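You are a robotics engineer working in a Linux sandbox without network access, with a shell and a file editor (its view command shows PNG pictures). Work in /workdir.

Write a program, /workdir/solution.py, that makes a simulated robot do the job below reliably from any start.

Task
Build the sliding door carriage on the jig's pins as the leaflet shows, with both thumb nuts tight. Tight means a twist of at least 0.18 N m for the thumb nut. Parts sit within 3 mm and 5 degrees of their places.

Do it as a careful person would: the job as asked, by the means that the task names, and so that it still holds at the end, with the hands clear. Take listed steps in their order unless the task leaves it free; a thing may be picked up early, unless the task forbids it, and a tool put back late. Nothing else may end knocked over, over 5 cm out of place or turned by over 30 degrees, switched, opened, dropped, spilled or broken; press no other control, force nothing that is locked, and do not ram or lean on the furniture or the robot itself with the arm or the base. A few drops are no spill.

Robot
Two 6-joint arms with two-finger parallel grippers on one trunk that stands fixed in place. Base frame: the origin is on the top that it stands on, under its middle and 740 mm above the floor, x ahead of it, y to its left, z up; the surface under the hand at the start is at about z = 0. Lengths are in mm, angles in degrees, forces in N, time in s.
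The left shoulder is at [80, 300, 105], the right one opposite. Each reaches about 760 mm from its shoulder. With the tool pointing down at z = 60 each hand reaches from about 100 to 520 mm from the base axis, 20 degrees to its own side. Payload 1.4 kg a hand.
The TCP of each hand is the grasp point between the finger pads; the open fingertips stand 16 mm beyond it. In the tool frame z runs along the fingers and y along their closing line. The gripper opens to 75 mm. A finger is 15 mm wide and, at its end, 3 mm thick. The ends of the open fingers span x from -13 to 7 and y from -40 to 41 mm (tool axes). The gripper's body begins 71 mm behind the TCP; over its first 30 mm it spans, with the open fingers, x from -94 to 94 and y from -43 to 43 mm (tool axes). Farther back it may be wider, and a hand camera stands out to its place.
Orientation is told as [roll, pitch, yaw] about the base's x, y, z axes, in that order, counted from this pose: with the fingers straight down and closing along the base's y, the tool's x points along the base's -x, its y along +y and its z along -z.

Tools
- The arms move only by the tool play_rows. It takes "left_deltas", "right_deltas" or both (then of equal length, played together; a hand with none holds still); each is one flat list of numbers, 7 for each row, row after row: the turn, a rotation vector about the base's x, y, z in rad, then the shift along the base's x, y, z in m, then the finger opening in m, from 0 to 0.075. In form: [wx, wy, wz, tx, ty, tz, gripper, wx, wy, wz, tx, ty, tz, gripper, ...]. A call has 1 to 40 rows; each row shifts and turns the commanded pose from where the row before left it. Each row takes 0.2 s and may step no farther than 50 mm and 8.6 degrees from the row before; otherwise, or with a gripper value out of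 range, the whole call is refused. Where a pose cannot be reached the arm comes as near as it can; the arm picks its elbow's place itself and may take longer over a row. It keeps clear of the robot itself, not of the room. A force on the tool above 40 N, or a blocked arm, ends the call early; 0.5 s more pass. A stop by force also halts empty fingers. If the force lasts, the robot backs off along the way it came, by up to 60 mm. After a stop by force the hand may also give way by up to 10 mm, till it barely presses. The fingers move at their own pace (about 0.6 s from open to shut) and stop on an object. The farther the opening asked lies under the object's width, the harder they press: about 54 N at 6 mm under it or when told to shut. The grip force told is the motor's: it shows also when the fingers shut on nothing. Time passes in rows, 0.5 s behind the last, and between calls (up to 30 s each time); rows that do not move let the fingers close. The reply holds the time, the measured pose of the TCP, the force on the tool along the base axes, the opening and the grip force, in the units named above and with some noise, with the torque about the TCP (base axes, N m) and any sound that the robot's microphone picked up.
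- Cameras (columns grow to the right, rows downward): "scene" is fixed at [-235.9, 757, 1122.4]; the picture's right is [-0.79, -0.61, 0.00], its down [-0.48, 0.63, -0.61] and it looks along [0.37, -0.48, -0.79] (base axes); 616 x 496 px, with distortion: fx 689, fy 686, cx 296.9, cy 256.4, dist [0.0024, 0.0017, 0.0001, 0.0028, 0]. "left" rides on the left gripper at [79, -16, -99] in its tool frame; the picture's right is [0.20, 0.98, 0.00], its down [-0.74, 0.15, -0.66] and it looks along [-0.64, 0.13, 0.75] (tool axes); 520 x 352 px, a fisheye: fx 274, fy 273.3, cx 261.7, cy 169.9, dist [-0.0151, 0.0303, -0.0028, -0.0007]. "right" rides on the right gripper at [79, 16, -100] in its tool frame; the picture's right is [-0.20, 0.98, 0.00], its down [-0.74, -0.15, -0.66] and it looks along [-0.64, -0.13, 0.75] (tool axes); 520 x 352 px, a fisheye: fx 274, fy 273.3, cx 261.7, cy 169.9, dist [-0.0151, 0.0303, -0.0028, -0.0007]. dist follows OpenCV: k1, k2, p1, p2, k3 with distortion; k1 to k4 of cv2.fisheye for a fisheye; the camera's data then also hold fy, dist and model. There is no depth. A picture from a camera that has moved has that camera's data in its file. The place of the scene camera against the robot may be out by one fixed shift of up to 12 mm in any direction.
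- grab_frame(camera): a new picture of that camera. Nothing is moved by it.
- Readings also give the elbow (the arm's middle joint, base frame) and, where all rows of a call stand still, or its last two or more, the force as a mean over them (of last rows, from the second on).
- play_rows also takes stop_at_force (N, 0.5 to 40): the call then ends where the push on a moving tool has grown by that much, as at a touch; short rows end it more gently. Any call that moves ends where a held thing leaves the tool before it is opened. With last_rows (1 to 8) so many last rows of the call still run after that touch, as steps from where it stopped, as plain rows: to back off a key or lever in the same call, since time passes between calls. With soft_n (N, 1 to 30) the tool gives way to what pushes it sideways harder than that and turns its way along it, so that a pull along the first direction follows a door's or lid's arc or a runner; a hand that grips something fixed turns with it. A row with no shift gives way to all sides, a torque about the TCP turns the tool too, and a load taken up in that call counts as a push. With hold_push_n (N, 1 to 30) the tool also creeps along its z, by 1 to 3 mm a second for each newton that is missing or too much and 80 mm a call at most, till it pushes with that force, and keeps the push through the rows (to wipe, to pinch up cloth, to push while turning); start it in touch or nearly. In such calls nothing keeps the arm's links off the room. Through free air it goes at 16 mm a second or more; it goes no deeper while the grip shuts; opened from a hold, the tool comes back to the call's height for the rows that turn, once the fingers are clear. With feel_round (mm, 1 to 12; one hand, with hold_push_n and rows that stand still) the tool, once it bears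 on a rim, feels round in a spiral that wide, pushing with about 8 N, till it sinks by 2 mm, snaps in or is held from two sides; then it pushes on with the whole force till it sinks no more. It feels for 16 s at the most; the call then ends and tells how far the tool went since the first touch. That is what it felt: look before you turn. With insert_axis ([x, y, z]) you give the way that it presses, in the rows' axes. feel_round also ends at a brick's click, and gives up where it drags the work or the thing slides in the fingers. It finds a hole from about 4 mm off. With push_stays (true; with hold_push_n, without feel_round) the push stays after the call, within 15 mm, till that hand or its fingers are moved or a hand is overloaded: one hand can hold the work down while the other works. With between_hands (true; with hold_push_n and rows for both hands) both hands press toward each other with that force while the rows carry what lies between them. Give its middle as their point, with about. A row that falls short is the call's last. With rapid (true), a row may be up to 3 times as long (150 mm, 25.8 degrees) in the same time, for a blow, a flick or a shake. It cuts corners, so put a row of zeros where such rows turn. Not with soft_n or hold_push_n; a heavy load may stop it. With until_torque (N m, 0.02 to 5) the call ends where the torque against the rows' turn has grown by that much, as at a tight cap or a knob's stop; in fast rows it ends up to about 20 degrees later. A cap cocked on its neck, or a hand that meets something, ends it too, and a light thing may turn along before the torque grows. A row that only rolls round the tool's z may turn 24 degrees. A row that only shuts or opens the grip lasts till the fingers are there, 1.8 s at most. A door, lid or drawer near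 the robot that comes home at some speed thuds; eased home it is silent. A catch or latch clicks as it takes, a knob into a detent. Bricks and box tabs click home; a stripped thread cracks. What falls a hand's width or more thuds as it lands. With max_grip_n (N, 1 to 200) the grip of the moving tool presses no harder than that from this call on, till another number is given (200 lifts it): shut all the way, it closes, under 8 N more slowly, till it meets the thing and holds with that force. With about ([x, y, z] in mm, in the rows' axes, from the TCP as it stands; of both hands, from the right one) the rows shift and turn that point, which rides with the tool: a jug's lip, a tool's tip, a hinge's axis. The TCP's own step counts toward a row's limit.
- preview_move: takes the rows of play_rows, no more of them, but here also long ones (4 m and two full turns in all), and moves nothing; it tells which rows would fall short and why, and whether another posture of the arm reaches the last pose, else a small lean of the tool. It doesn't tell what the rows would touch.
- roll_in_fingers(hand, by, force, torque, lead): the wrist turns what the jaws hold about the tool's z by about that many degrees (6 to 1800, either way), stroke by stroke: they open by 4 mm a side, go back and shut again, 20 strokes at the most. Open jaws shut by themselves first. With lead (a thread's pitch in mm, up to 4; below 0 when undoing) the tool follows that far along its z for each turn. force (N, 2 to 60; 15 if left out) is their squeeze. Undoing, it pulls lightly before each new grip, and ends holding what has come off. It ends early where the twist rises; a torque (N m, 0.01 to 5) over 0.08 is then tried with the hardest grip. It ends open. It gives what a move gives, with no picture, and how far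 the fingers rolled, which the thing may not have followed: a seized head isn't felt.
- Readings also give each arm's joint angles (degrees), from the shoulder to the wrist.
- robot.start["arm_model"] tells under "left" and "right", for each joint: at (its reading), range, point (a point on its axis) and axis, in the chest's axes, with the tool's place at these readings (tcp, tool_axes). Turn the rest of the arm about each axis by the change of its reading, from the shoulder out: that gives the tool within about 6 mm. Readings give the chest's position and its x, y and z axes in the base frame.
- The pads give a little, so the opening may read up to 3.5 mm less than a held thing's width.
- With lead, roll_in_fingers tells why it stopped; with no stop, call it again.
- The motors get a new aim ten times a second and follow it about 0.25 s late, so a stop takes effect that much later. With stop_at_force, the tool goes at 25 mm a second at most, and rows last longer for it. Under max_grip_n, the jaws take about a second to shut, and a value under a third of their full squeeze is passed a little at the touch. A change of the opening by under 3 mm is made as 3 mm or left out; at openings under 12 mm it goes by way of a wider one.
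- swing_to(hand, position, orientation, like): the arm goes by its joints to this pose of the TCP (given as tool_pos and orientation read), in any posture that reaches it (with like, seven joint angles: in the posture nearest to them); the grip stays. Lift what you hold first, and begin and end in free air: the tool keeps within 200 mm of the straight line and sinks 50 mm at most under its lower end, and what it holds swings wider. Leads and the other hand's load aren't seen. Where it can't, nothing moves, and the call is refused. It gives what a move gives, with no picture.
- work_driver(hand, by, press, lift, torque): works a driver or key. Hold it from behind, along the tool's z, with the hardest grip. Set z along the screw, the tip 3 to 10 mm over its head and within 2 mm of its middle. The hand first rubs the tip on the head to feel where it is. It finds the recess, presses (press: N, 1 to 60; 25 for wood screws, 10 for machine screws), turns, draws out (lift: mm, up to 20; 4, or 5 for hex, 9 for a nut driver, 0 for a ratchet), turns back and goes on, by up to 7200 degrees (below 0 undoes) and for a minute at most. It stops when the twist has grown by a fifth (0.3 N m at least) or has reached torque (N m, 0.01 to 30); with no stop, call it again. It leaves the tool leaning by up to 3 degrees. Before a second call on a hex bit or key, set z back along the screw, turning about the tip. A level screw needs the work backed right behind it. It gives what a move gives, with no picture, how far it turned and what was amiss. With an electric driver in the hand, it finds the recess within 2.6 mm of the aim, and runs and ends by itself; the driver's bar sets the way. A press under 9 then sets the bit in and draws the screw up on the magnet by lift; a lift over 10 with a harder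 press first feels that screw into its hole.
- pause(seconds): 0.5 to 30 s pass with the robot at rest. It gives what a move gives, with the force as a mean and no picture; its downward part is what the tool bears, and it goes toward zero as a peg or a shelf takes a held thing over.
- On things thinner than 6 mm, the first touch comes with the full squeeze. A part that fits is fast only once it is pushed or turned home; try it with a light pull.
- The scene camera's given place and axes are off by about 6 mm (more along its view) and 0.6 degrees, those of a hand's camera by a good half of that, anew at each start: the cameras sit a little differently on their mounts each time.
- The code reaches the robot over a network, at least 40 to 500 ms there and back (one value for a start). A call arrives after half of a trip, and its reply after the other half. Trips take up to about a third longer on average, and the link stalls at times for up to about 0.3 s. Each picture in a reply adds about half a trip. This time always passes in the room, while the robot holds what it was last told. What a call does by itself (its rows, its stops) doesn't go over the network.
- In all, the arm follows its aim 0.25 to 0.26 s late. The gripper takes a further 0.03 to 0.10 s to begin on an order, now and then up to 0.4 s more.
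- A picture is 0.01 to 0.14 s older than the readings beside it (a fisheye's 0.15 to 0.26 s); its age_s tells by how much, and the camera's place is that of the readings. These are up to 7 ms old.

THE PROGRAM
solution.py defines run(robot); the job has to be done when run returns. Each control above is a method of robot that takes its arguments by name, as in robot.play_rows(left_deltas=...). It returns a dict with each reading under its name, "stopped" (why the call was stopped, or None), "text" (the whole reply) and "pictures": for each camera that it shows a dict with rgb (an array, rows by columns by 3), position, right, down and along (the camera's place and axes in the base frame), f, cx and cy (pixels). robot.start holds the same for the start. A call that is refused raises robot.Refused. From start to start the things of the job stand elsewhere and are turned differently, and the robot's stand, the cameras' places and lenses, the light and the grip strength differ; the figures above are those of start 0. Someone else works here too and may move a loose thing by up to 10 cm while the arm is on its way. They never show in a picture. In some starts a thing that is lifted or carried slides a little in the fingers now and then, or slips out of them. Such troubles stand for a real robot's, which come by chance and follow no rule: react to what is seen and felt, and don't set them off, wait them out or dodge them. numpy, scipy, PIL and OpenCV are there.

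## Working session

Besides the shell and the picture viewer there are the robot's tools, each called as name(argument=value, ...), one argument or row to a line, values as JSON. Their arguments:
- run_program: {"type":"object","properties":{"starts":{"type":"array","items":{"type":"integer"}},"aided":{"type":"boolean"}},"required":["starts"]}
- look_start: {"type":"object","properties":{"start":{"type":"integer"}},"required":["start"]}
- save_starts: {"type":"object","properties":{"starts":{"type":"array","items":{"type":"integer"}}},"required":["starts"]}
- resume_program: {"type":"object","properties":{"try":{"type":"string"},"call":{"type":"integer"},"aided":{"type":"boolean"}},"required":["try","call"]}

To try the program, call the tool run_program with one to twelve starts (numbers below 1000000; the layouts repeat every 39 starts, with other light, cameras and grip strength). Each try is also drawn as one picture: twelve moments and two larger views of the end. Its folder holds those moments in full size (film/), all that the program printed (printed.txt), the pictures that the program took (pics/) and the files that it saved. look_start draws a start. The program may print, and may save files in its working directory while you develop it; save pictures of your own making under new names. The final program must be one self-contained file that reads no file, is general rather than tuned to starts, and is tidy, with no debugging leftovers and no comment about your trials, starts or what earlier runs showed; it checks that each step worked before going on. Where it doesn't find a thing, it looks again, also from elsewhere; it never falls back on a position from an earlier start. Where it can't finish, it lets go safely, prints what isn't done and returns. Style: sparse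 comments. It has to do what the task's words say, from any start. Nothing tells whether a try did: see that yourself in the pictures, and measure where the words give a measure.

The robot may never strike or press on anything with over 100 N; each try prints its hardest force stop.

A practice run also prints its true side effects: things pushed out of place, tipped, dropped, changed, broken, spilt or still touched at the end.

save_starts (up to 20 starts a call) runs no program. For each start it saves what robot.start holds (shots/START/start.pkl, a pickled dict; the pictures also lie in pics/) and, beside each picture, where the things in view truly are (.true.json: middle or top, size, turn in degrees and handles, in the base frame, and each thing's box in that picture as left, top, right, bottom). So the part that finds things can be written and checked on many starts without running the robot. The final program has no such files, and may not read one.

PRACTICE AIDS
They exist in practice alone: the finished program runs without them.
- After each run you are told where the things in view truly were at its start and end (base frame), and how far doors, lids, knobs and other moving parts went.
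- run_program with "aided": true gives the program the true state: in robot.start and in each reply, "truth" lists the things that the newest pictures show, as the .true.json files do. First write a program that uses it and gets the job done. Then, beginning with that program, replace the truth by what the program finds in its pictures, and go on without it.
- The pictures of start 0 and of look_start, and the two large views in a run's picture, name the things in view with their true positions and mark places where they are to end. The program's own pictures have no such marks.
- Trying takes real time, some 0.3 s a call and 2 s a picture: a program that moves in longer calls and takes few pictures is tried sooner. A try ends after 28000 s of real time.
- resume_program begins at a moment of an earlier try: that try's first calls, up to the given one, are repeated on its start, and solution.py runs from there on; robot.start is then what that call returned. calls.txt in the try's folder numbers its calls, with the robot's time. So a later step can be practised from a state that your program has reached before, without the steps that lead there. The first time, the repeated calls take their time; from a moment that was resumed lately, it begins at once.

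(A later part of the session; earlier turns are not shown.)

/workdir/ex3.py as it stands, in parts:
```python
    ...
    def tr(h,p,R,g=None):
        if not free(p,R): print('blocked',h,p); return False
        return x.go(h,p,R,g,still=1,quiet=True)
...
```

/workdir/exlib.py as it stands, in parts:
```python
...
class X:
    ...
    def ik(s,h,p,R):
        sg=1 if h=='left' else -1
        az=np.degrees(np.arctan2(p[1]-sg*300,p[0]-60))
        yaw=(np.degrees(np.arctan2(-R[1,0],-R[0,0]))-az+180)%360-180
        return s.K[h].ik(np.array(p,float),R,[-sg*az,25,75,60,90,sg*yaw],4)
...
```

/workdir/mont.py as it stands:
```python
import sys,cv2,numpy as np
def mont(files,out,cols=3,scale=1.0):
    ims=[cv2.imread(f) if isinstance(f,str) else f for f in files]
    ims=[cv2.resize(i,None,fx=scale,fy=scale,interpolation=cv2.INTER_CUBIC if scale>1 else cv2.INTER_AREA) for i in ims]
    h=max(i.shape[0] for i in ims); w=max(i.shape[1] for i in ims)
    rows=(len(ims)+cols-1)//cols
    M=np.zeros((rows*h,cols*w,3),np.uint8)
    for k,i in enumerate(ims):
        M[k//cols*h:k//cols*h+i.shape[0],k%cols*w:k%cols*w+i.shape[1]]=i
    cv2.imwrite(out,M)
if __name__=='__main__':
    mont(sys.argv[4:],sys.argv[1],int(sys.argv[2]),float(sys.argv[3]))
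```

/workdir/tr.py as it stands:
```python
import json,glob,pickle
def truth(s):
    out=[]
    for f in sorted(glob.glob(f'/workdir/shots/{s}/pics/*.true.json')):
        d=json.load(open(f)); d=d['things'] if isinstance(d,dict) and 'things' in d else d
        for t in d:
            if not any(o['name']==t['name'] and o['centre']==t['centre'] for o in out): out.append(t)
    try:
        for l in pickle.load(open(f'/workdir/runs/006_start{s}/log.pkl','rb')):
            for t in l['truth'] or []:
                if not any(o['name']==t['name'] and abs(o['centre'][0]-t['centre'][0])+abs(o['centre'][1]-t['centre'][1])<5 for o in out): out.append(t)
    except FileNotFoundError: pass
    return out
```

View /workdir/v/a.png

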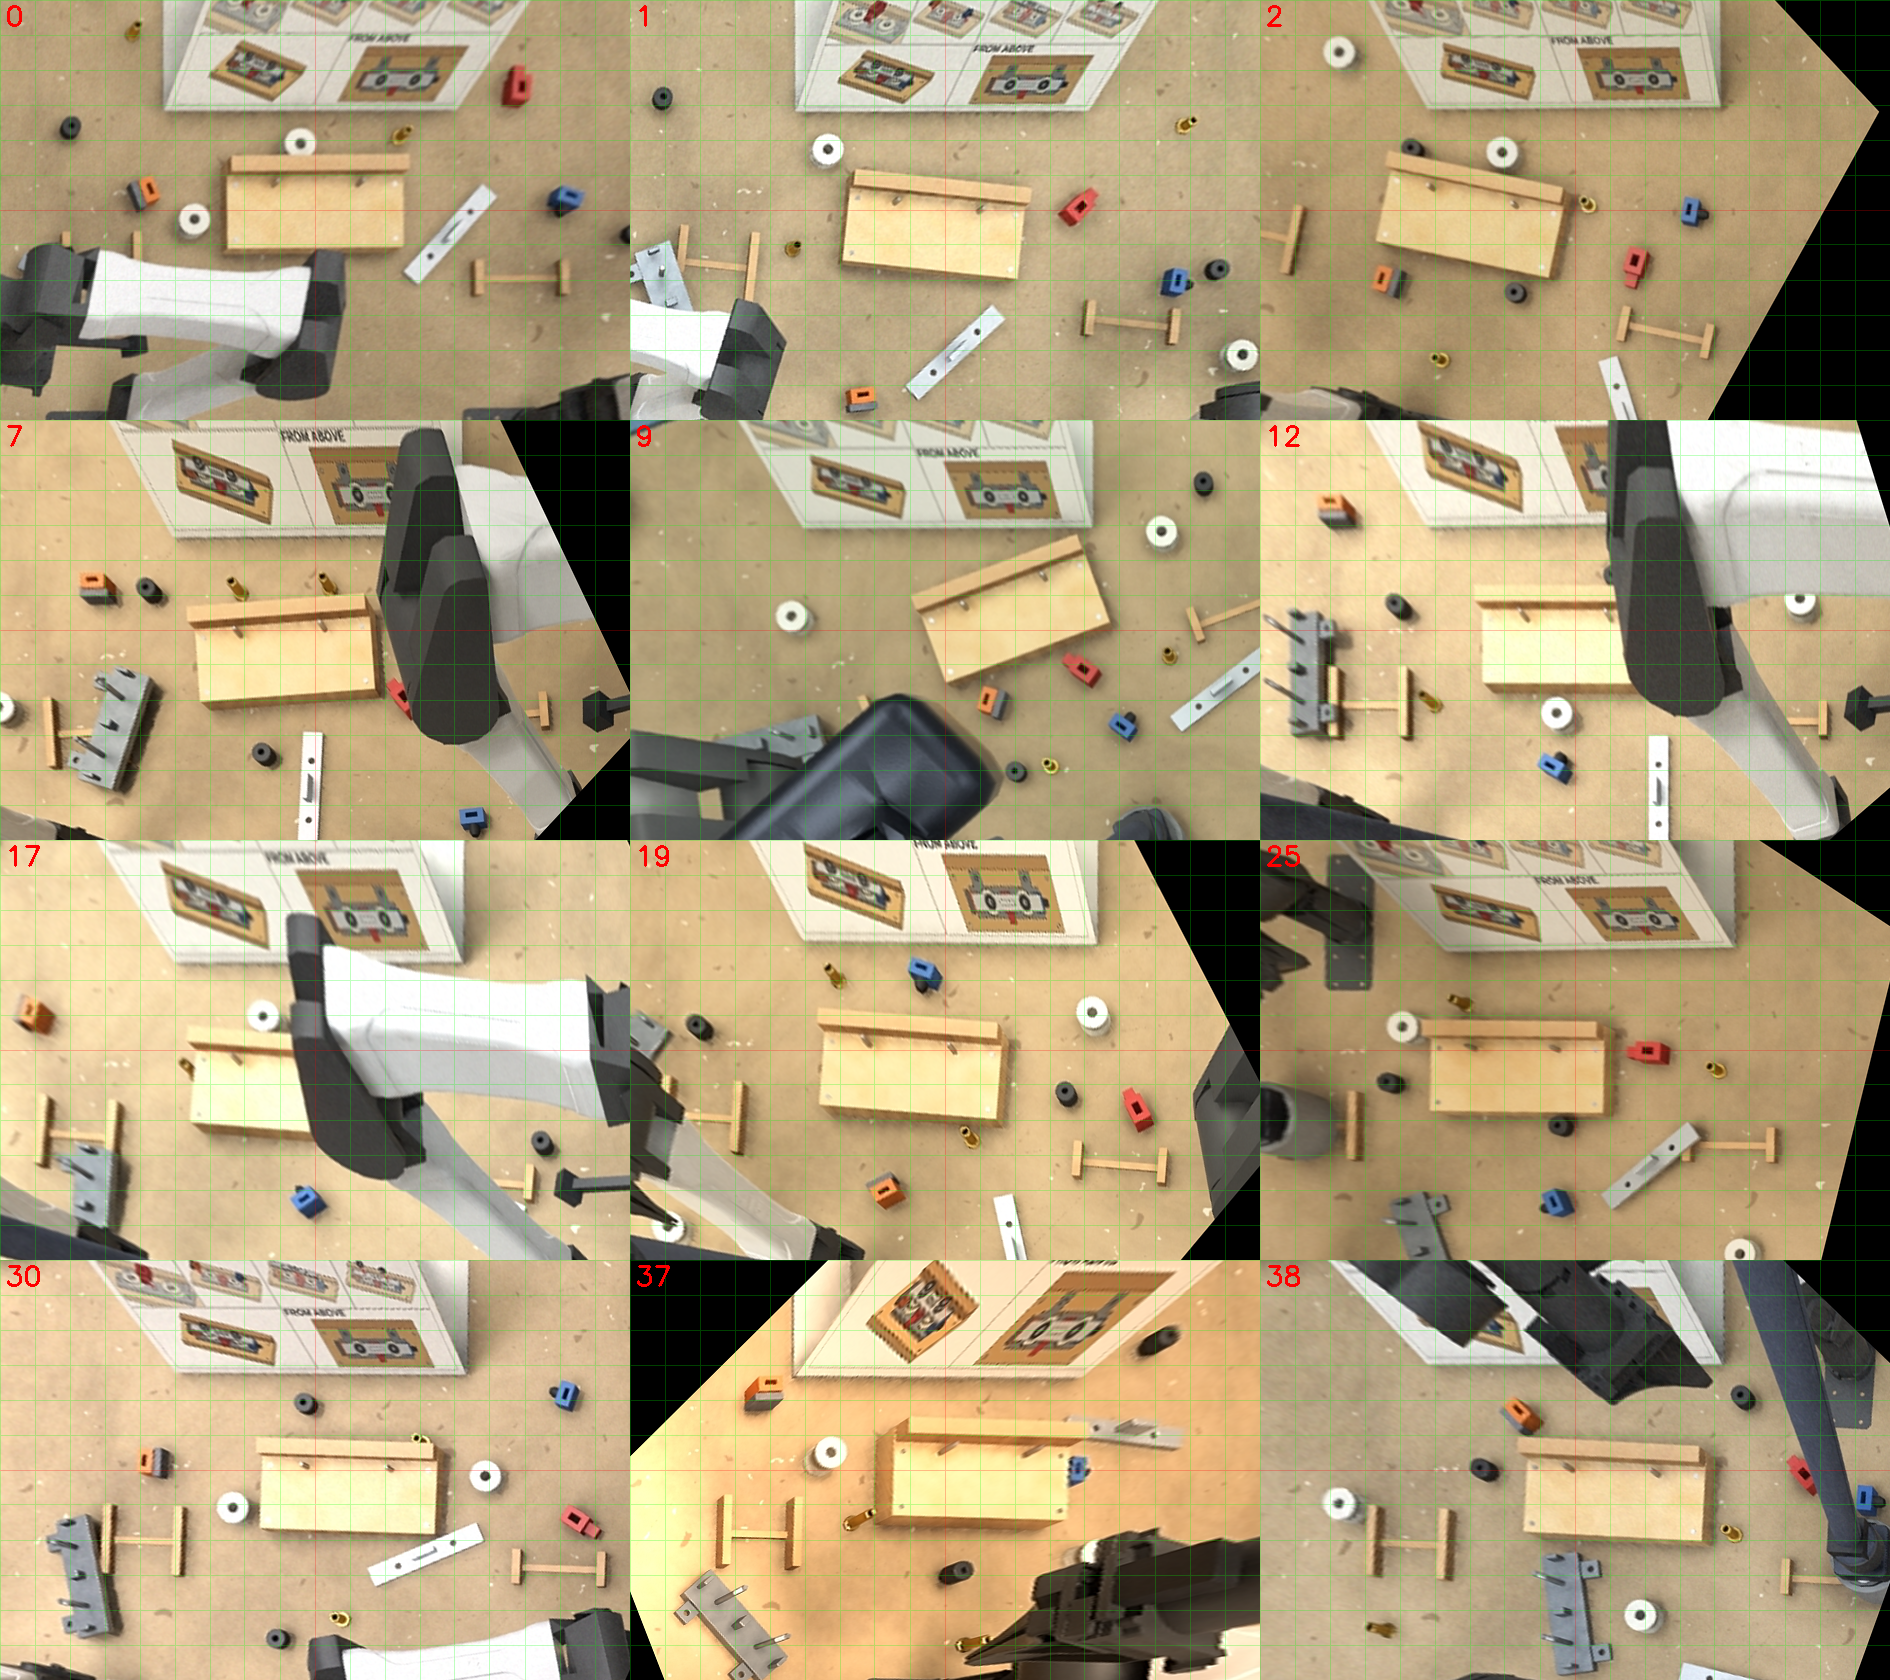

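```bash
cd /workdir && cat ex2.py | head -40; head -c 5000 runs/005_start4/printed.txt; cat err2.py fing.py
```

```text
def run(robot):
    x=X(robot); h='right'
    x.go('left',[250,450,150],toolR('left',[250,450,150],10,0))
    def view(p,tilt,yaw,tag='',g=None):
        if x.go(h,p,toolR(h,p,tilt,yaw),g): x.pic(h,tag)
    for p,t,y in [([400,-300,150],10,0),([400,-200,160],15,0),([380,-130,160],15,0),([380,-130,160],15,-60),([380,-130,130],10,60),([400,-130,100],0,0),([400,-130,100],0,-45),([400,-130,100],0,-100),([380,-130,100],0,45),([380,-130,100],0,100),
                  ([400,-60,100],10,0),([420,-200,80],0,0),([360,-130,200],25,0),([400,-130,240],35,0),([300,-130,130],0,0),([300,-30,130],0,0),([300,-30,130],10,-60)]:
        view(p,t,y,'jig')
    for g in (60,45,30,20,10,0,75):
        x.d(h,[0,0,0],g=g,still=4); x.pic(h,'grip%d'%g)
    for p,t,y in [([222,-151,130],0,0),([222,-151,85],0,0),([222,-151,85],0,50),([222,-151,85],0,108),([222,-151,85],0,-40),([222,-151,85],0,-72),([222,-151,85],0,-110),([200,-190,70],0,108),([245,-110,70],0,108),([200,-190,70],0,-72),([245,-110,70],0,-72)]:
        view(p,t,y,'frame')
    for tag,c in [('wheel',(237,-304)),('block',(356,-553)),('buffer',(448,-325))]:
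        x.go(h,x.pose(h)[0]*[1,1,0]+[0,0,120],x.pose(h)[1])
        view([*c,110],5,0,tag)
        for y in (0,-55,-110,55,110): view([*c,48],0,y,tag)
    x.go(h,[448,-325,100],x.pose(h)[1])
    view([500,-485,100],20,0,'bar')
    for t,y in ((15,0),(10,-68),(10,-110),(15,22),(10,70),(10,110)): view([505,-485,60],t,y,'bar')
    view([450,-400,150],20,0,'free')
    for p,t,y in [([430,-200,130],20,-20),([450,-200,170],25,-15),([470,-120,200],30,-20),([440,-60,200],30,-30),([420,0,160],30,-30)]:
        view(p,t,y,'leaf')
    x.go(h,[250,-450,150],toolR(h,[250,-450,150],10,0))
    x.pic('scene')
    h='left'
    for tag,c in [('wiper',(233,300)),('nut',(308,61))]:
        x.go(h,x.pose(h)[0]*[1,1,0]+[0,0,120],x.pose(h)[1])
        view([*c,110],5,0,tag)
        for y in (0,-55,-110,55,110): view([*c,48],0,y,tag)
    x.go(h,[308,61,110],x.pose(h)[1])
    view([380,0,130],20,0,'jig'); view([440,-10,90],25,0,'bush');view([455,-15,65],20,0,'bush');view([455,-15,65],20,60,'bush')
    x.go(h,[400,50,140],toolR(h,[400,50,150],20,0))
    x.go(h,[350,250,100],toolR(h,[350,250,100],0,0))
    for dp in [(2,0,0)]*5+[(-1,0,0)]*6+[(0,1,0)]*6+[(0,-.5,0)]*8+[(0,0,-1)]*5+[(0,0,1)]*5:
        r=x.d(h,dp); print(dp,r['left_tool_pos'],r['left_orientation'],r['left_ft_force'],r['time'])
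    x.save()
left cmd [250 450 150] [  0.  -10.   38.3] got [250.9, 449.0, 149.0] [0.2, -9.8, 38.5] [0.4, 1.3, -0.1] 2.5
right cmd [ 400 -300  150] [  0. -10.   0.] got [399.9, -299.6, 150.5] [-0.1, -9.6, -0.1] [-0.1, 0.1, 0.2] 3.9
right cmd [ 400 -200  160] [ -0.  -15.   16.4] got [400.9, -201.7, 158.3] [0.2, -15.1, 16.5] [0.8, -0.6, 0.1] 5.5
right cmd [ 380 -130  160] [ -0. -15.  28.] got [378.9, -129.0, 163.0] [0.1, -15.4, 28.0] [-1.6, -0.3, 0.1] 7.2
right cmd [ 380 -130  160] [ 13.1  -7.4 -32.9] got [381.4, -129.2, 158.0] [12.6, -7.5, -32.4] [0.2, 1.3, -0.1] 10.0
right cmd [ 380 -130  130] [-8.7 -5.  88.4] got [379.4, -131.6, 132.6] [-8.5, -5.5, 87.5] [1.1, -0.2, 1.4] 14.1
right cmd [ 400 -130  100] [ 0.   0.  26.6] got [398.5, -128.6, 98.7] [0.0, 0.0, 27.5] [-0.5, 0.1, 0.3] 16.8
right cmd [ 400 -130  100] [  0.    0.  -18.4] got [400.6, -129.8, 97.6] [-0.2, 0.6, -18.5] [0.5, -0.1, 0.3] 19.0
right cmd [ 400 -130  100] [  0.    0.  -73.4] got [400.6, -130.3, 99.8] [-0.2, -0.1, -73.1] [0.5, -0.4, 0.5] 21.4
right cmd [ 380 -130  100] [ 0.  0. 73.] got [379.6, -131.2, 102.5] [0.3, -0.2, 71.8] [-0.4, 0.2, -1.0] 26.3
right cmd [ 380 -130  100] [  0.   0. 128.] got [379.9, -129.2, 98.2] [0.4, 0.1, 128.2] [-0.2, -0.2, -0.7] 28.9
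right cmd [400 -60 100] [  0.  -10.   35.2] got [398.9, -61.8, 102.5] [-0.2, -9.8, 35.9] [-1.4, -0.5, -0.4] 32.4
right cmd [ 420 -200   80] [ 0.   0.  15.5] got [423.7, -198.9, 81.0] [-0.2, -0.7, 15.3] [0.4, 0.5, 0.3] 34.4
right cmd [ 360 -130  200] [  0.  -25.   29.5] got [358.6, -129.3, 196.0] [0.2, -24.3, 29.4] [0.6, 0.3, 1.6] 36.5
right cmd [ 400 -130  240] [  0.  -35.   26.6] got [397.3, -130.2, 241.8] [0.0, -34.8, 26.5] [-0.5, -0.1, -0.7] 37.9
right cmd [ 300 -130  130] [ 0.   0.  35.3] got [302.7, -130.5, 133.3] [-0.1, -1.0, 35.2] [-0.2, -1.6, 0.4] 40.0
no ik right [300, -30, 130] [ 0.          0.         48.36646066]
right cmd [300 -30 130] [  8.7  -5.  -12. ] got [298.4, -31.3, 127.7] [8.5, -4.2, -11.8] [-0.9, 0.5, -0.3] 42.2
right cmd [ 222 -151  130] [ 0.   0.  42.6] got [224.2, -149.4, 127.9] [0.1, 0.0, 42.0] [0.6, 0.6, 0.1] 57.5
right cmd [ 222 -151   85] [ 0.   0.  42.6] got [220.8, -152.1, 86.5] [-0.1, -0.1, 42.8] [0.2, 0.9, 0.6] 59.0
right cmd [ 222 -151   85] [ 0.   0.  92.6] got [221.6, -149.9, 84.5] [0.0, 0.1, 92.6] [-0.5, 0.3, 0.2] 61.4
right cmd [ 222 -151   85] [  0.    0.  150.6] got [222.7, -151.3, 85.0] [-0.3, 0.2, 150.6] [0.7, 0.0, 1.0] 64.0
right cmd [ 222 -151   85] [0.  0.  2.6] got [218.6, -151.4, 84.4] [0.1, 0.1, 3.3] [-1.3, -0.9, 0.7] 68.9
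right cmd [ 222 -151   85] [  0.    0.  -29.4] got [224.9, -149.3, 86.0] [0.5, -0.1, -29.1] [0.1, 0.4, -0.6] 70.9
right cmd [ 222 -151   85] [  0.    0.  -67.4] got [222.3, -151.2, 84.7] [-0.2, -0.3, -67.8] [-0.5, 1.7, 0.6] 73.0
right cmd [ 200 -190   70] [  0.    0.  146.2] got [199.6, -190.9, 70.1] [0.0, 0.3, 145.2] [0.7, 0.2, -0.6] 79.4
right cmd [ 245 -110   70] [  0.    0.  153.8] got [241.8, -112.6, 68.0] [0.1, -0.2, 154.0] [0.1, -0.5, 0.1] 81.1
right cmd [ 200 -190   70] [  0.    0.  -33.8] got [203.7, -188.1, 72.1] [0.1, -0.1, -32.9] [1.8, 0.2, 0.5] 87.0
right cmd [ 245 -110   70] [  0.    0.  -26.2] got [242.1, -111.9, 69.2] [-0.6, 0.2, -26.9] [-0.6, -1.1, 0.0] 88.6
right cmd [ 242.1 -111.9  120. ] [ -0.6   0.2 -26.9] got [242.8, -111.1, 119.6] [-0.7, 0.3, -26.9] [-0.5, -0.7, -0.4] 90.0
right cmd [ 237 -304  110] [-0.  -5.  -1.3] got [237.2, -302.7, 110.9] [0.2, -4.8, -1.4] [0.1, -1.1, 0.5] 92.2
right cmd [ 237 -304   48] [ 0.   0.  -1.3] got [236.6, -305.2, 49.3] [0.2, -0.7, -1.1] [0.1, -0.5, 0.4] 93.6
right cmd [ 237 -304   48] [  0.    0.  -56.3] got [239.2, -304.0, 46.4] [0.1, 0.2, -55.8] [0.4, -0.6, -0.2] 96.1
right cmd [ 237 -304   48] [   0.     0.  -111.3] got [237.9, -302.2, 49.0] [0.2, 0.2, -110.9] [-0.3, -0.2, 0.1] 98.5
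!! None ["right hand out of reach, approached as far as the arm can: row 15 (row 15: the arm would meet the robot's body; short by 3.0 mm and 8.0 degrees)"]
right cmd [ 237 -304   48] [ 0.   0.  53.7] got [205.6, -296.9, 48.1] [-0.2, 0.0, -3.5] [0.5, 0.4, -1.2] 102.2
!! None ["right hand out of reach, approached as far as the arm can: row 1 (row 1: the arm would meet the robot's body; short by 4.0 mm and 8.0 degrees)"]
right cmd [ 237 -304   48] [  0.    0.  108.7] got [205.6, -296.9, 48.1] [-0.2, 0.0, -3.5] [0.0, 0.2, 0.1] 103.1
right cmd [ 205.6 -296.9  120. ] [-0.2  0.  -3.5] got [206.4, -296.5, 117.4] [-0.2, 0.3, -3.0] [0.8, -0.5, -0.5] 104.7
right cmd [ 356 -553  110] [  0.   -5.  -40.5] got [355.6, -551.2, 113.0] [-0.3, -5.6, -40.5] [-1.5, 0.3, -0.4] 107.9
right cmd [ 356 -553   48] [  0.    0.  -40.5] got [357.5, -554.3, 49.7] [0.1, -0.3, -40.6] [0.4, 0.5, -0.2] 109.3
right cmd [ 356 -553   48] [  0.    0.  -95.5] got [355.2, -551.2, 43.7] [-0.3, 0.4, -95.2] [0.0, -1.3, 0.7] 111.8
right cmd [ 356 -553   48] [   0.     0.  -150.5] got [356.9, -553.6, 47.4] [0.2, 0.1, -150.3] [-0.6, 0.9, 0.4] 114.2
right cmd [ 356 -553   48] [ 0.   0.  14.5] got [353.8, -552.9, 51.4] [0.1, -0.1, 13.7] [-0.6, from ba import *
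from base import Kin
np.set_printoptions(linewidth=200,suppress=True,precision=2)
L=pickle.load(open('runs/005_start4/log.pkl','rb')); MT=pickle.load(open('mount4.pkl','rb'))
Tw,objs,D,T0,Cov=pickle.load(open('ba_out.pkl','rb'))
d=pickle.load(open('shots/4/start.pkl','rb'))
h='right'; K=Kin(d['arm_model'][h],np.array(d['chest position']))
def skew(v): return np.array([[0,-v[2],v[1]],[v[2],0,-v[0]],[-v[1],v[0],0]])
rows=[]
for i in Tw:
    if L[i]['cam']!=h: continue
    st=L[i]['st']; q=np.array(st[h+'_joint angles'])[Kin.REAL]
    A=Tw[i]@inv(MT[h]); B=T0[i]@inv(MT[h]); p,R,J,P,Ax=K.fk(q,True)
    e=np.r_[A[:3,3]-B[:3,3],rotvec(A[:3,:3]@B[:3,:3].T)]
    if deg(np.sqrt(np.diag(Cov[i]))[:3].max())>.2 or i in(36,38,44,50,30,54,58,64): continue
    Z=np.zeros((3,3));I=np.eye(3); Ra=rot(EZ*rad(q[0]))
    tq=-(np.cross(P[4]-P,-EZ)*Ax).sum(1)/400
    F=dict(j=J*rad(2),base=np.block([[I*3,-skew(p-P[0])*rad(1)],[Z,I*rad(1)]]),tool=np.block([[R*2,Z],[Z,R*rad(1)]]),arm=np.block([[Ra*3,Z],[Z,Ra*rad(2)]]),world=np.block([[I*3,Z],[Z,I*rad(2)]]),grav=(J*tq*rad(1))[:,1:3],scale=(J*rad(q-K.q0)*.01))
    rows.append((i,e,F))
print(len(rows))
sd=np.r_[1,1,1,rad([.2,.2,.2])]
for m in (['j'],['arm'],['j','base'],['j','world'],['arm','world'],['j','tool'],['j','grav'],['j','scale'],['j','base','tool'],['j','world','arm','tool'],['j','base','tool','grav','scale','arm','world']):
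    A=np.array([np.hstack([F[k] for k in m])/sd[:,None] for _,_,F in rows]); y=np.array([e/sd for _,e,_ in rows]); R=[]
    for k in range(len(rows)):
        a=np.delete(A,k,0).reshape(-1,A.shape[2]); b=np.delete(y,k,0).ravel(); x=np.linalg.solve(a.T@a+np.eye(a.shape[1]),a.T@b); R.append((y[k]-A[k]@x)*sd)
    R=np.array(R); print(m,np.sqrt((R[:,:3]**2).mean(0)),deg(np.sqrt((R[:,3:]**2).mean(0))), x if len(x)<13 else '')
m=['j','world']
A=np.array([np.hstack([F[k] for k in m])/sd[:,None] for _,_,F in rows]); y=np.array([e/sd for _,e,_ in rows])
a=A.reshape(-1,12); x=np.linalg.solve(a.T@a+np.eye(12),a.T@y.ravel())
for (i,e,F),Ak,yk in zip(rows,A,y):
    r=(yk-Ak@x)*sd; q=np.array(L[i]['st'][h+'_joint angles'])[Kin.REAL]; qp=np.array(L[i-1]['st'][h+'_joint angles'])[Kin.REAL]
    print(i,r[:3],deg(r[3:]),'dq',np.linalg.solve(F['j'],r)*2,'move',(q-qp).round(0),deg(np.sqrt(np.diag(Cov[i]))[:3]).max().round(2))
from ba import *
from base import rpy2R
from scipy.optimize import least_squares
from scipy.sparse import lil_matrix
L=pickle.load(open('runs/005_start4/log.pkl','rb'))
def mount(p,st,h): return inv(pose(rpy2R(st[h+'_orientation']),st[h+'_tool_pos']))@Picture(p).T
cams=[];obs=[]
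S=[pickle.load(open(f'shots/{s}/start.pkl','rb')) for s in range(40)]
for h in('left','right'):
    Ms=np.array([mount(d['pictures'][h],d,h) for d in S]); M=pose(orthonormal(Ms[:,:3,:3].mean(0)),Ms[:,:3,3].mean(0)); print(h,M.round(4),Ms[:,:3,3].std(0))
    for s,d in enumerate(S):
        cams.append((M,Ms[s])); obs.append((len(cams)-1,Picture(d['pictures'][h]),75.))
        if s==4 and h=='right':
            for i,w in((16,None),(17,None),(2,75),(42,75),(54,75)): obs.append((len(cams)-1,Picture(L[i]['pic']),w or L[i]['st']['right_gripper_width']))
V0=np.array([[7,0,16],[7,2.7,16],[7.5,6.5,-13.5],[7.5,22.5,-52],[-3,0,16],[-50,1,-38]],float)
SEG=[(1,2,10),(2,3,12),(4,5,20),(0,1,2),(0,4,2)]
def pts(V,w):
    P=[];T=[]
    for sg in(-1,1):
        W=(V+[0,w/2,0])*[1,sg,1]
        for a,b,n in SEG:
            t=(np.arange(n)+1)/(n+1); P.append(W[a]+np.outer(t,W[b]-W[a])); T.append(np.tile(unit(W[b]-W[a]),(n,1)))
    return np.vstack(P),np.vstack(T)
V=V0.copy(); X=np.zeros((len(cams),6))
for c,p,w in obs:
    if X[c].any(): continue
    Tct=inv(cams[c][0]); uv,n,_=normals(p,Tct,*pts(V,w)); sh,sc=coarse(p,uv,n,22)
    X[c,3:]=-cams[c][0][:3,:3]@np.r_[sh/274*115,0]
for it,R in enumerate([8,6,4,3,2,2,2,2]):
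    M=[]
    for c,p,w in obs:
        uv,n,_=normals(p,inv(nudge(X[c])@cams[c][0]),*pts(V,w)); s,g=search(p,uv,n,R); M.append((uv+s[:,None]*n,n,np.minimum(g/15,1)/np.sqrt(1+(s/(R/3))**2)))
    def res(k,x,V):
        c,p,w=obs[k]; uv=p.project(apply(inv(nudge(x)@cams[c][0]),pts(V,w)[0])); return ((uv-M[k][0])*M[k][1]).sum(1)*M[k][2]/.5
    N=len(cams)*6+18; H=np.zeros((N,N)); b=np.zeros(N); tot=[]
    for k,(c,p,w) in enumerate(obs):
        r=res(k,X[c],V); J=[(res(k,X[c]+e*1e-4,V)-r)/1e-4 for e in np.eye(6)]+[(res(k,X[c],V+e.reshape(6,3)*1e-3)-r)/1e-3*(it>=2) for e in np.eye(18)]
        J=np.array(J).T; I=np.r_[c*6:c*6+6,N-18:N]; H[np.ix_(I,I)]+=J.T@J; b[I]+=J.T@r; tot.append(r.std()*.5)
    pv=np.full((6,3),3.); pv[0,1]=pv[4,1]=.05
    pr=np.r_[np.tile([.01]*3+[4]*3,len(cams)),pv.ravel()]; x=np.r_[X.ravel(),(V-V0).ravel()]
    d=-np.linalg.solve(H+np.diag(pr**-2),b+x/pr**2); X+=d[:-18].reshape(-1,6); V+=d[-18:].reshape(6,3); print(R,np.mean(tot).round(3),np.max(tot).round(3))
print(V.round(2)); print('rot',deg(X[:,:3]).mean(0),deg(X[:,:3]).std(0),'t',X[:,3:].mean(0),X[:,3:].std(0))
G=np.array([twist(c[1]@inv(c[0])) for c in cams]); print('corr with given',[np.corrcoef(G[:,i],X[:,i])[0,1].round(2) for i in range(6)])
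C=np.array([(nudge(X[c])@cams[c][0])[:3,3]-cams[c][0][:3,3] for c in range(80)]); print(C.std(0),np.abs(C).max(0), norm(C,axis=1).round(1))
pickle.dump({'left':nudge(X[4])@cams[4][0],'right':nudge(X[44])@cams[44][0]},open('mount4.pkl','wb'))
ims=[]
for k in (0,9,44,46,60):
    c,p,w=obs[k]; uv=p.project(apply(inv(nudge(X[c])@cams[c][0]),pts(V,w)[0])); a=cv2.resize(p.rgb[...,::-1].astype(np.uint8),None,fx=2,fy=2,interpolation=cv2.INTER_CUBIC)
    for u,v in uv: cv2.circle(a,(int((u*2+.5)*8),int((v*2+.5)*8)),8,(0,255,0),-1,cv2.LINE_AA,3)
    ims.append(a[200:600,180:900])
mont(ims[1:],'v/a.png',2,1)
```

```bash
cd /workdir && tail -n 60 runs/005_start4/printed.txt | grep '^(' ; python3 - <<'E'
import pickle
d=pickle.load(open('shots/4/start.pkl','rb'))
print(d.keys()); print(d['text'][:1500]); print(d['arm_model']['left'])
E
```

```text
(2, 0, 0) [350.0, 249.7, 100.8] [0.0, -0.2, -10.2] [-0.1, -0.7, -0.7] 227.6
(2, 0, 0) [352.4, 249.9, 102.1] [0.0, -0.3, -10.2] [-0.7, 0.1, 0.3] 228.7
(2, 0, 0) [354.1, 250.4, 102.1] [0.0, -0.3, -10.2] [-0.6, -0.3, -0.4] 229.9
(2, 0, 0) [356.3, 249.8, 102.5] [0.0, -0.4, -10.2] [-1.3, -0.6, -0.7] 231.0
(2, 0, 0) [358.0, 250.4, 103.1] [0.1, -0.4, -10.1] [-1.1, 0.1, 0.2] 232.2
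(-1, 0, 0) [358.0, 250.1, 103.1] [0.1, -0.4, -10.2] [-0.6, -0.4, -0.4] 233.3
(-1, 0, 0) [357.7, 250.1, 102.9] [0.1, -0.3, -10.2] [0.6, -1.4, 1.2] 234.5
(-1, 0, 0) [355.8, 250.8, 101.8] [0.0, -0.1, -10.2] [-0.4, 0.9, 0.3] 235.6
(-1, 0, 0) [355.5, 251.0, 102.0] [0.1, -0.1, -10.2] [0.2, -1.0, -0.9] 236.9
(-1, 0, 0) [354.5, 250.6, 102.4] [0.0, -0.1, -10.2] [0.9, -0.4, -0.2] 238.0
(-1, 0, 0) [353.4, 250.8, 102.2] [0.0, 0.0, -10.2] [0.5, 0.6, 0.7] 239.2
(0, 1, 0) [353.4, 250.8, 102.2] [0.0, 0.0, -10.2] [0.4, 0.7, 0.3] 240.3
(0, 1, 0) [353.2, 251.5, 102.4] [0.1, 0.0, -10.2] [0.1, -0.5, 0.8] 241.5
(0, 1, 0) [353.1, 251.6, 102.4] [0.1, 0.0, -10.2] [1.2, 0.5, -0.5] 242.7
(0, 1, 0) [353.3, 253.0, 102.3] [0.1, 0.0, -10.2] [0.1, -0.4, -0.3] 243.8
(0, 1, 0) [353.5, 253.7, 102.4] [0.1, 0.0, -10.2] [0.5, -0.5, -0.2] 245.0
(0, 1, 0) [353.1, 254.9, 102.2] [0.1, 0.0, -10.2] [1.5, -1.2, 1.0] 246.1
(0, -0.5, 0) [353.1, 254.7, 102.2] [0.1, 0.0, -10.2] [0.1, -0.1, 0.6] 247.3
(0, -0.5, 0) [353.1, 254.7, 102.2] [0.1, 0.0, -10.2] [0.4, -0.8, 0.7] 248.4
(0, -0.5, 0) [353.0, 254.8, 102.2] [0.1, 0.0, -10.2] [0.9, -1.0, 0.4] 249.6
(0, -0.5, 0) [352.5, 254.0, 102.2] [0.1, 0.1, -10.3] [0.5, -0.8, 0.0] 250.8
(0, -0.5, 0) [352.5, 254.0, 102.2] [0.1, 0.1, -10.3] [-0.1, 0.1, 0.0] 251.9
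(0, -0.5, 0) [352.4, 253.6, 102.2] [0.1, 0.1, -10.3] [0.5, 0.6, 0.7] 253.1
(0, -0.5, 0) [352.4, 253.3, 101.9] [0.1, 0.1, -10.3] [0.9, -0.3, -0.3] 254.2
(0, -0.5, 0) [352.2, 252.4, 102.2] [0.1, 0.1, -10.4] [-0.5, -0.4, 0.4] 255.4
(0, 0, -1) [352.5, 252.4, 102.1] [0.1, 0.0, -10.4] [0.2, 0.0, -0.7] 256.5
(0, 0, -1) [353.3, 252.4, 101.9] [0.1, -0.1, -10.4] [1.0, -0.4, 0.8] 257.7
(0, 0, -1) [352.8, 252.7, 101.2] [0.1, 0.0, -10.3] [0.4, -0.7, -0.5] 258.8
(0, 0, -1) [352.5, 253.0, 100.1] [0.1, 0.0, -10.3] [0.9, -0.3, 0.1] 260.0
(0, 0, -1) [352.5, 253.0, 98.5] [0.1, 0.0, -10.3] [-0.2, -1.1, -0.4] 261.1
(0, 0, 1) [352.5, 253.0, 98.6] [0.1, 0.0, -10.3] [0.3, 0.5, -0.8] 262.3
(0, 0, 1) [352.4, 252.8, 98.7] [0.1, 0.0, -10.3] [0.3, 0.2, -0.3] 263.5
(0, 0, 1) [352.1, 252.9, 99.1] [0.1, 0.1, -10.3] [0.1, -0.4, 0.8] 264.6
(0, 0, 1) [351.7, 253.0, 99.6] [0.1, 0.2, -10.3] [-0.9, -0.1, -0.2] 265.8
(0, 0, 1) [351.8, 253.2, 100.8] [0.1, 0.2, -10.3] [-1.0, 0.7, -0.6] 266.9
dict_keys(['stopped', 'text', 'time', 'left_tool_pos', 'left_orientation', 'left_ft_force', 'left_torque', 'left_gripper_width', 'left_grasp_force', 'left_joint angles', 'left_elbow', 'right_tool_pos', 'right_orientation', 'right_ft_force', 'right_torque', 'right_gripper_width', 'right_grasp_force', 'right_joint angles', 'right_elbow', 'chest position', 'chest axes', 'pictures', 'arm_model'])
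time: 0.0
left_tool_pos: [396.6, 296.8, 117.3]
left_orientation: [-0.4, 0.8, 0.0]
left_ft_force: [-0.2, 0.7, 0.3]
left_torque: [0.01, 0.0, 0.04]
left_gripper_width: 74.9
left_grasp_force: 0.2
left_joint angles: [0.4, 25.1, 0.0, 75.7, 80.0, 89.6, 0.4]
left_elbow: [192.2, 299.1, 344.0]
right_tool_pos: [396.0, -296.9, 122.5]
right_orientation: [0.1, 1.6, 0.0]
right_ft_force: [0.2, -0.4, 0.3]
right_torque: [0.02, 0.03, -0.04]
right_gripper_width: 74.9
right_grasp_force: 0.0
right_joint angles: [0.4, 25.8, 0.0, 73.6, 82.1, 89.9, 0.4]
right_elbow: [195.1, -298.9, 343.0]
chest position: [-0.1, -0.0, 105.0]
chest axes: [[1.0, 0.0, 0.0], [0.0, 1.0, 0.0], [0.0, 0.0, 1.0]]
{'at': [0.36, 25.1, 0.0, 75.71, 80.0, 89.63, 0.35], 'range': [[-148.0, 173.0], [-88.0, 118.0], [0.0, 0.0], [2.0, 175.0], [-88.0, 88.0], [2.0, 178.0], [-118.0, 118.0]], 'point': [[60.0, 300.0, -40.9], [80.0, 299.9, 0.0], [80.0, 299.9, 0.0], [192.0, 299.2, 239.1], [443.9, 297.6, 252.1], [482.3, 297.4, 177.5], [442.3, 297.4, 142.8]], 'axis': [[0.0, 0.0, -1.0], [0.0062, 1.0, 0.0], [0.0, 0.0, 0.0], [0.0062, 1.0, 0.0], [0.0062, 1.0, 0.0], [0.9999, -0.0062, -0.0142], [0.0143, 0.0064, 0.9999]], 'slides': [False, False, False, False, False, False, False], 'tcp': [396.5, 296.6, 12.4], 'tool_axes': [[-0.9999, 0.0, 0.0143], [-0.0001, 1.0, -0.0064], [-0.0143, -0.0064, -0.9999]]}
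```

```bash
cd /workdir
cat > cs1.py <<'E'
import json,cv2,numpy as np
from mont import mont
names=['axle bush','thumb nut','grooved door wheel','anti-jump block','end buffer','track wiper','carriage frame','cover bar']
rows=[]
for n in names:
    ims=[]
    for s in range(39):
        for c in('left','right','scene') if s%2 else ('scene','right','left'):
            T=[t for t in json.load(open(f'shots/{s}/pics/000_{c}.true.json'))['things'] if t['name']==n]
            if T:
                a=cv2.imread(f'shots/{s}/pics/000_{c}.png'); x0,y0,x1,y1=T[0]['box']; r=int(max(x1-x0,y1-y0)*.8)+2
                b=cv2.getRectSubPix(a,(2*r,2*r),((x0+x1)/2,(y0+y1)/2)); ims.append(cv2.resize(b,(92,92),interpolation=cv2.INTER_CUBIC)); break
    rows+= (ims+[ims[0]*0]*40)[:40]
mont(rows,'v/a.png',20)
E
python3 cs1.py
```

```text
Traceback (most recent call last):
  File "/workdir/cs1.py", line 11, in <module>
    a=cv2.imread(f'shots/{s}/pics/000_{c}.png'); x0,y0,x1,y1=T[0]['box']; r=int(max(x1-x0,y1-y0)*.8)+2
                                                             ~~~~^^^^^^^
KeyError: 'box'
```

View /workdir/v/a.png

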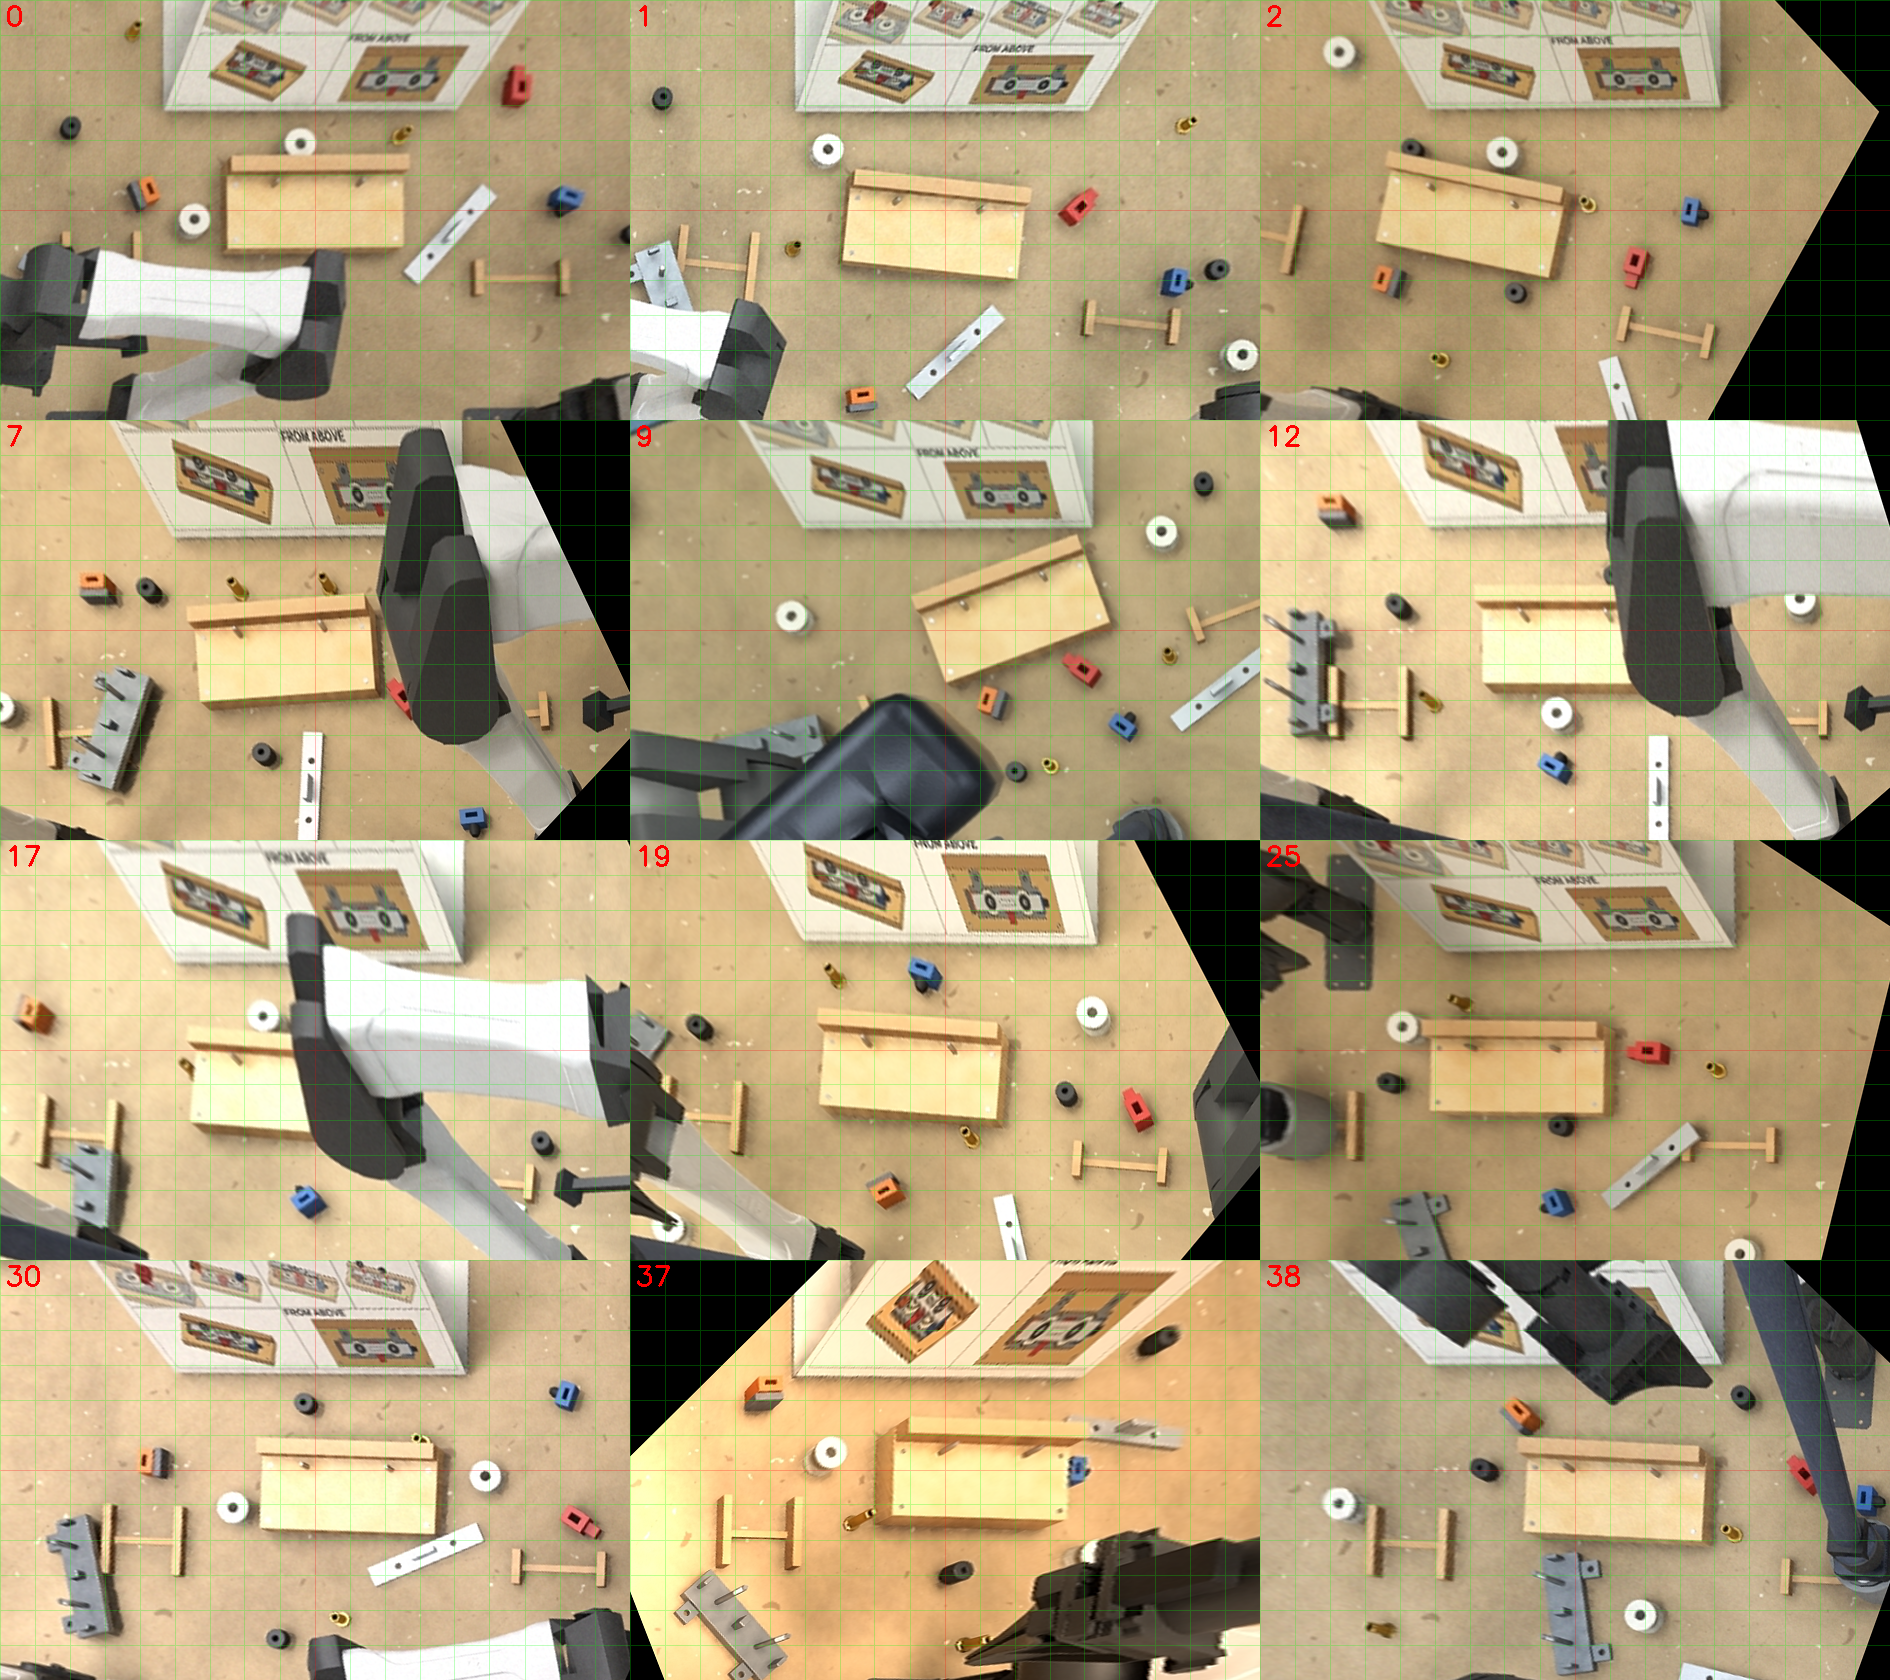

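```bash
cd /workdir && sed -i "s/if t\['name'\]==n\]/if t['name']==n and 'box' in t]/" cs1.py && python3 cs1.py && echo ok
```

```text
ok
```

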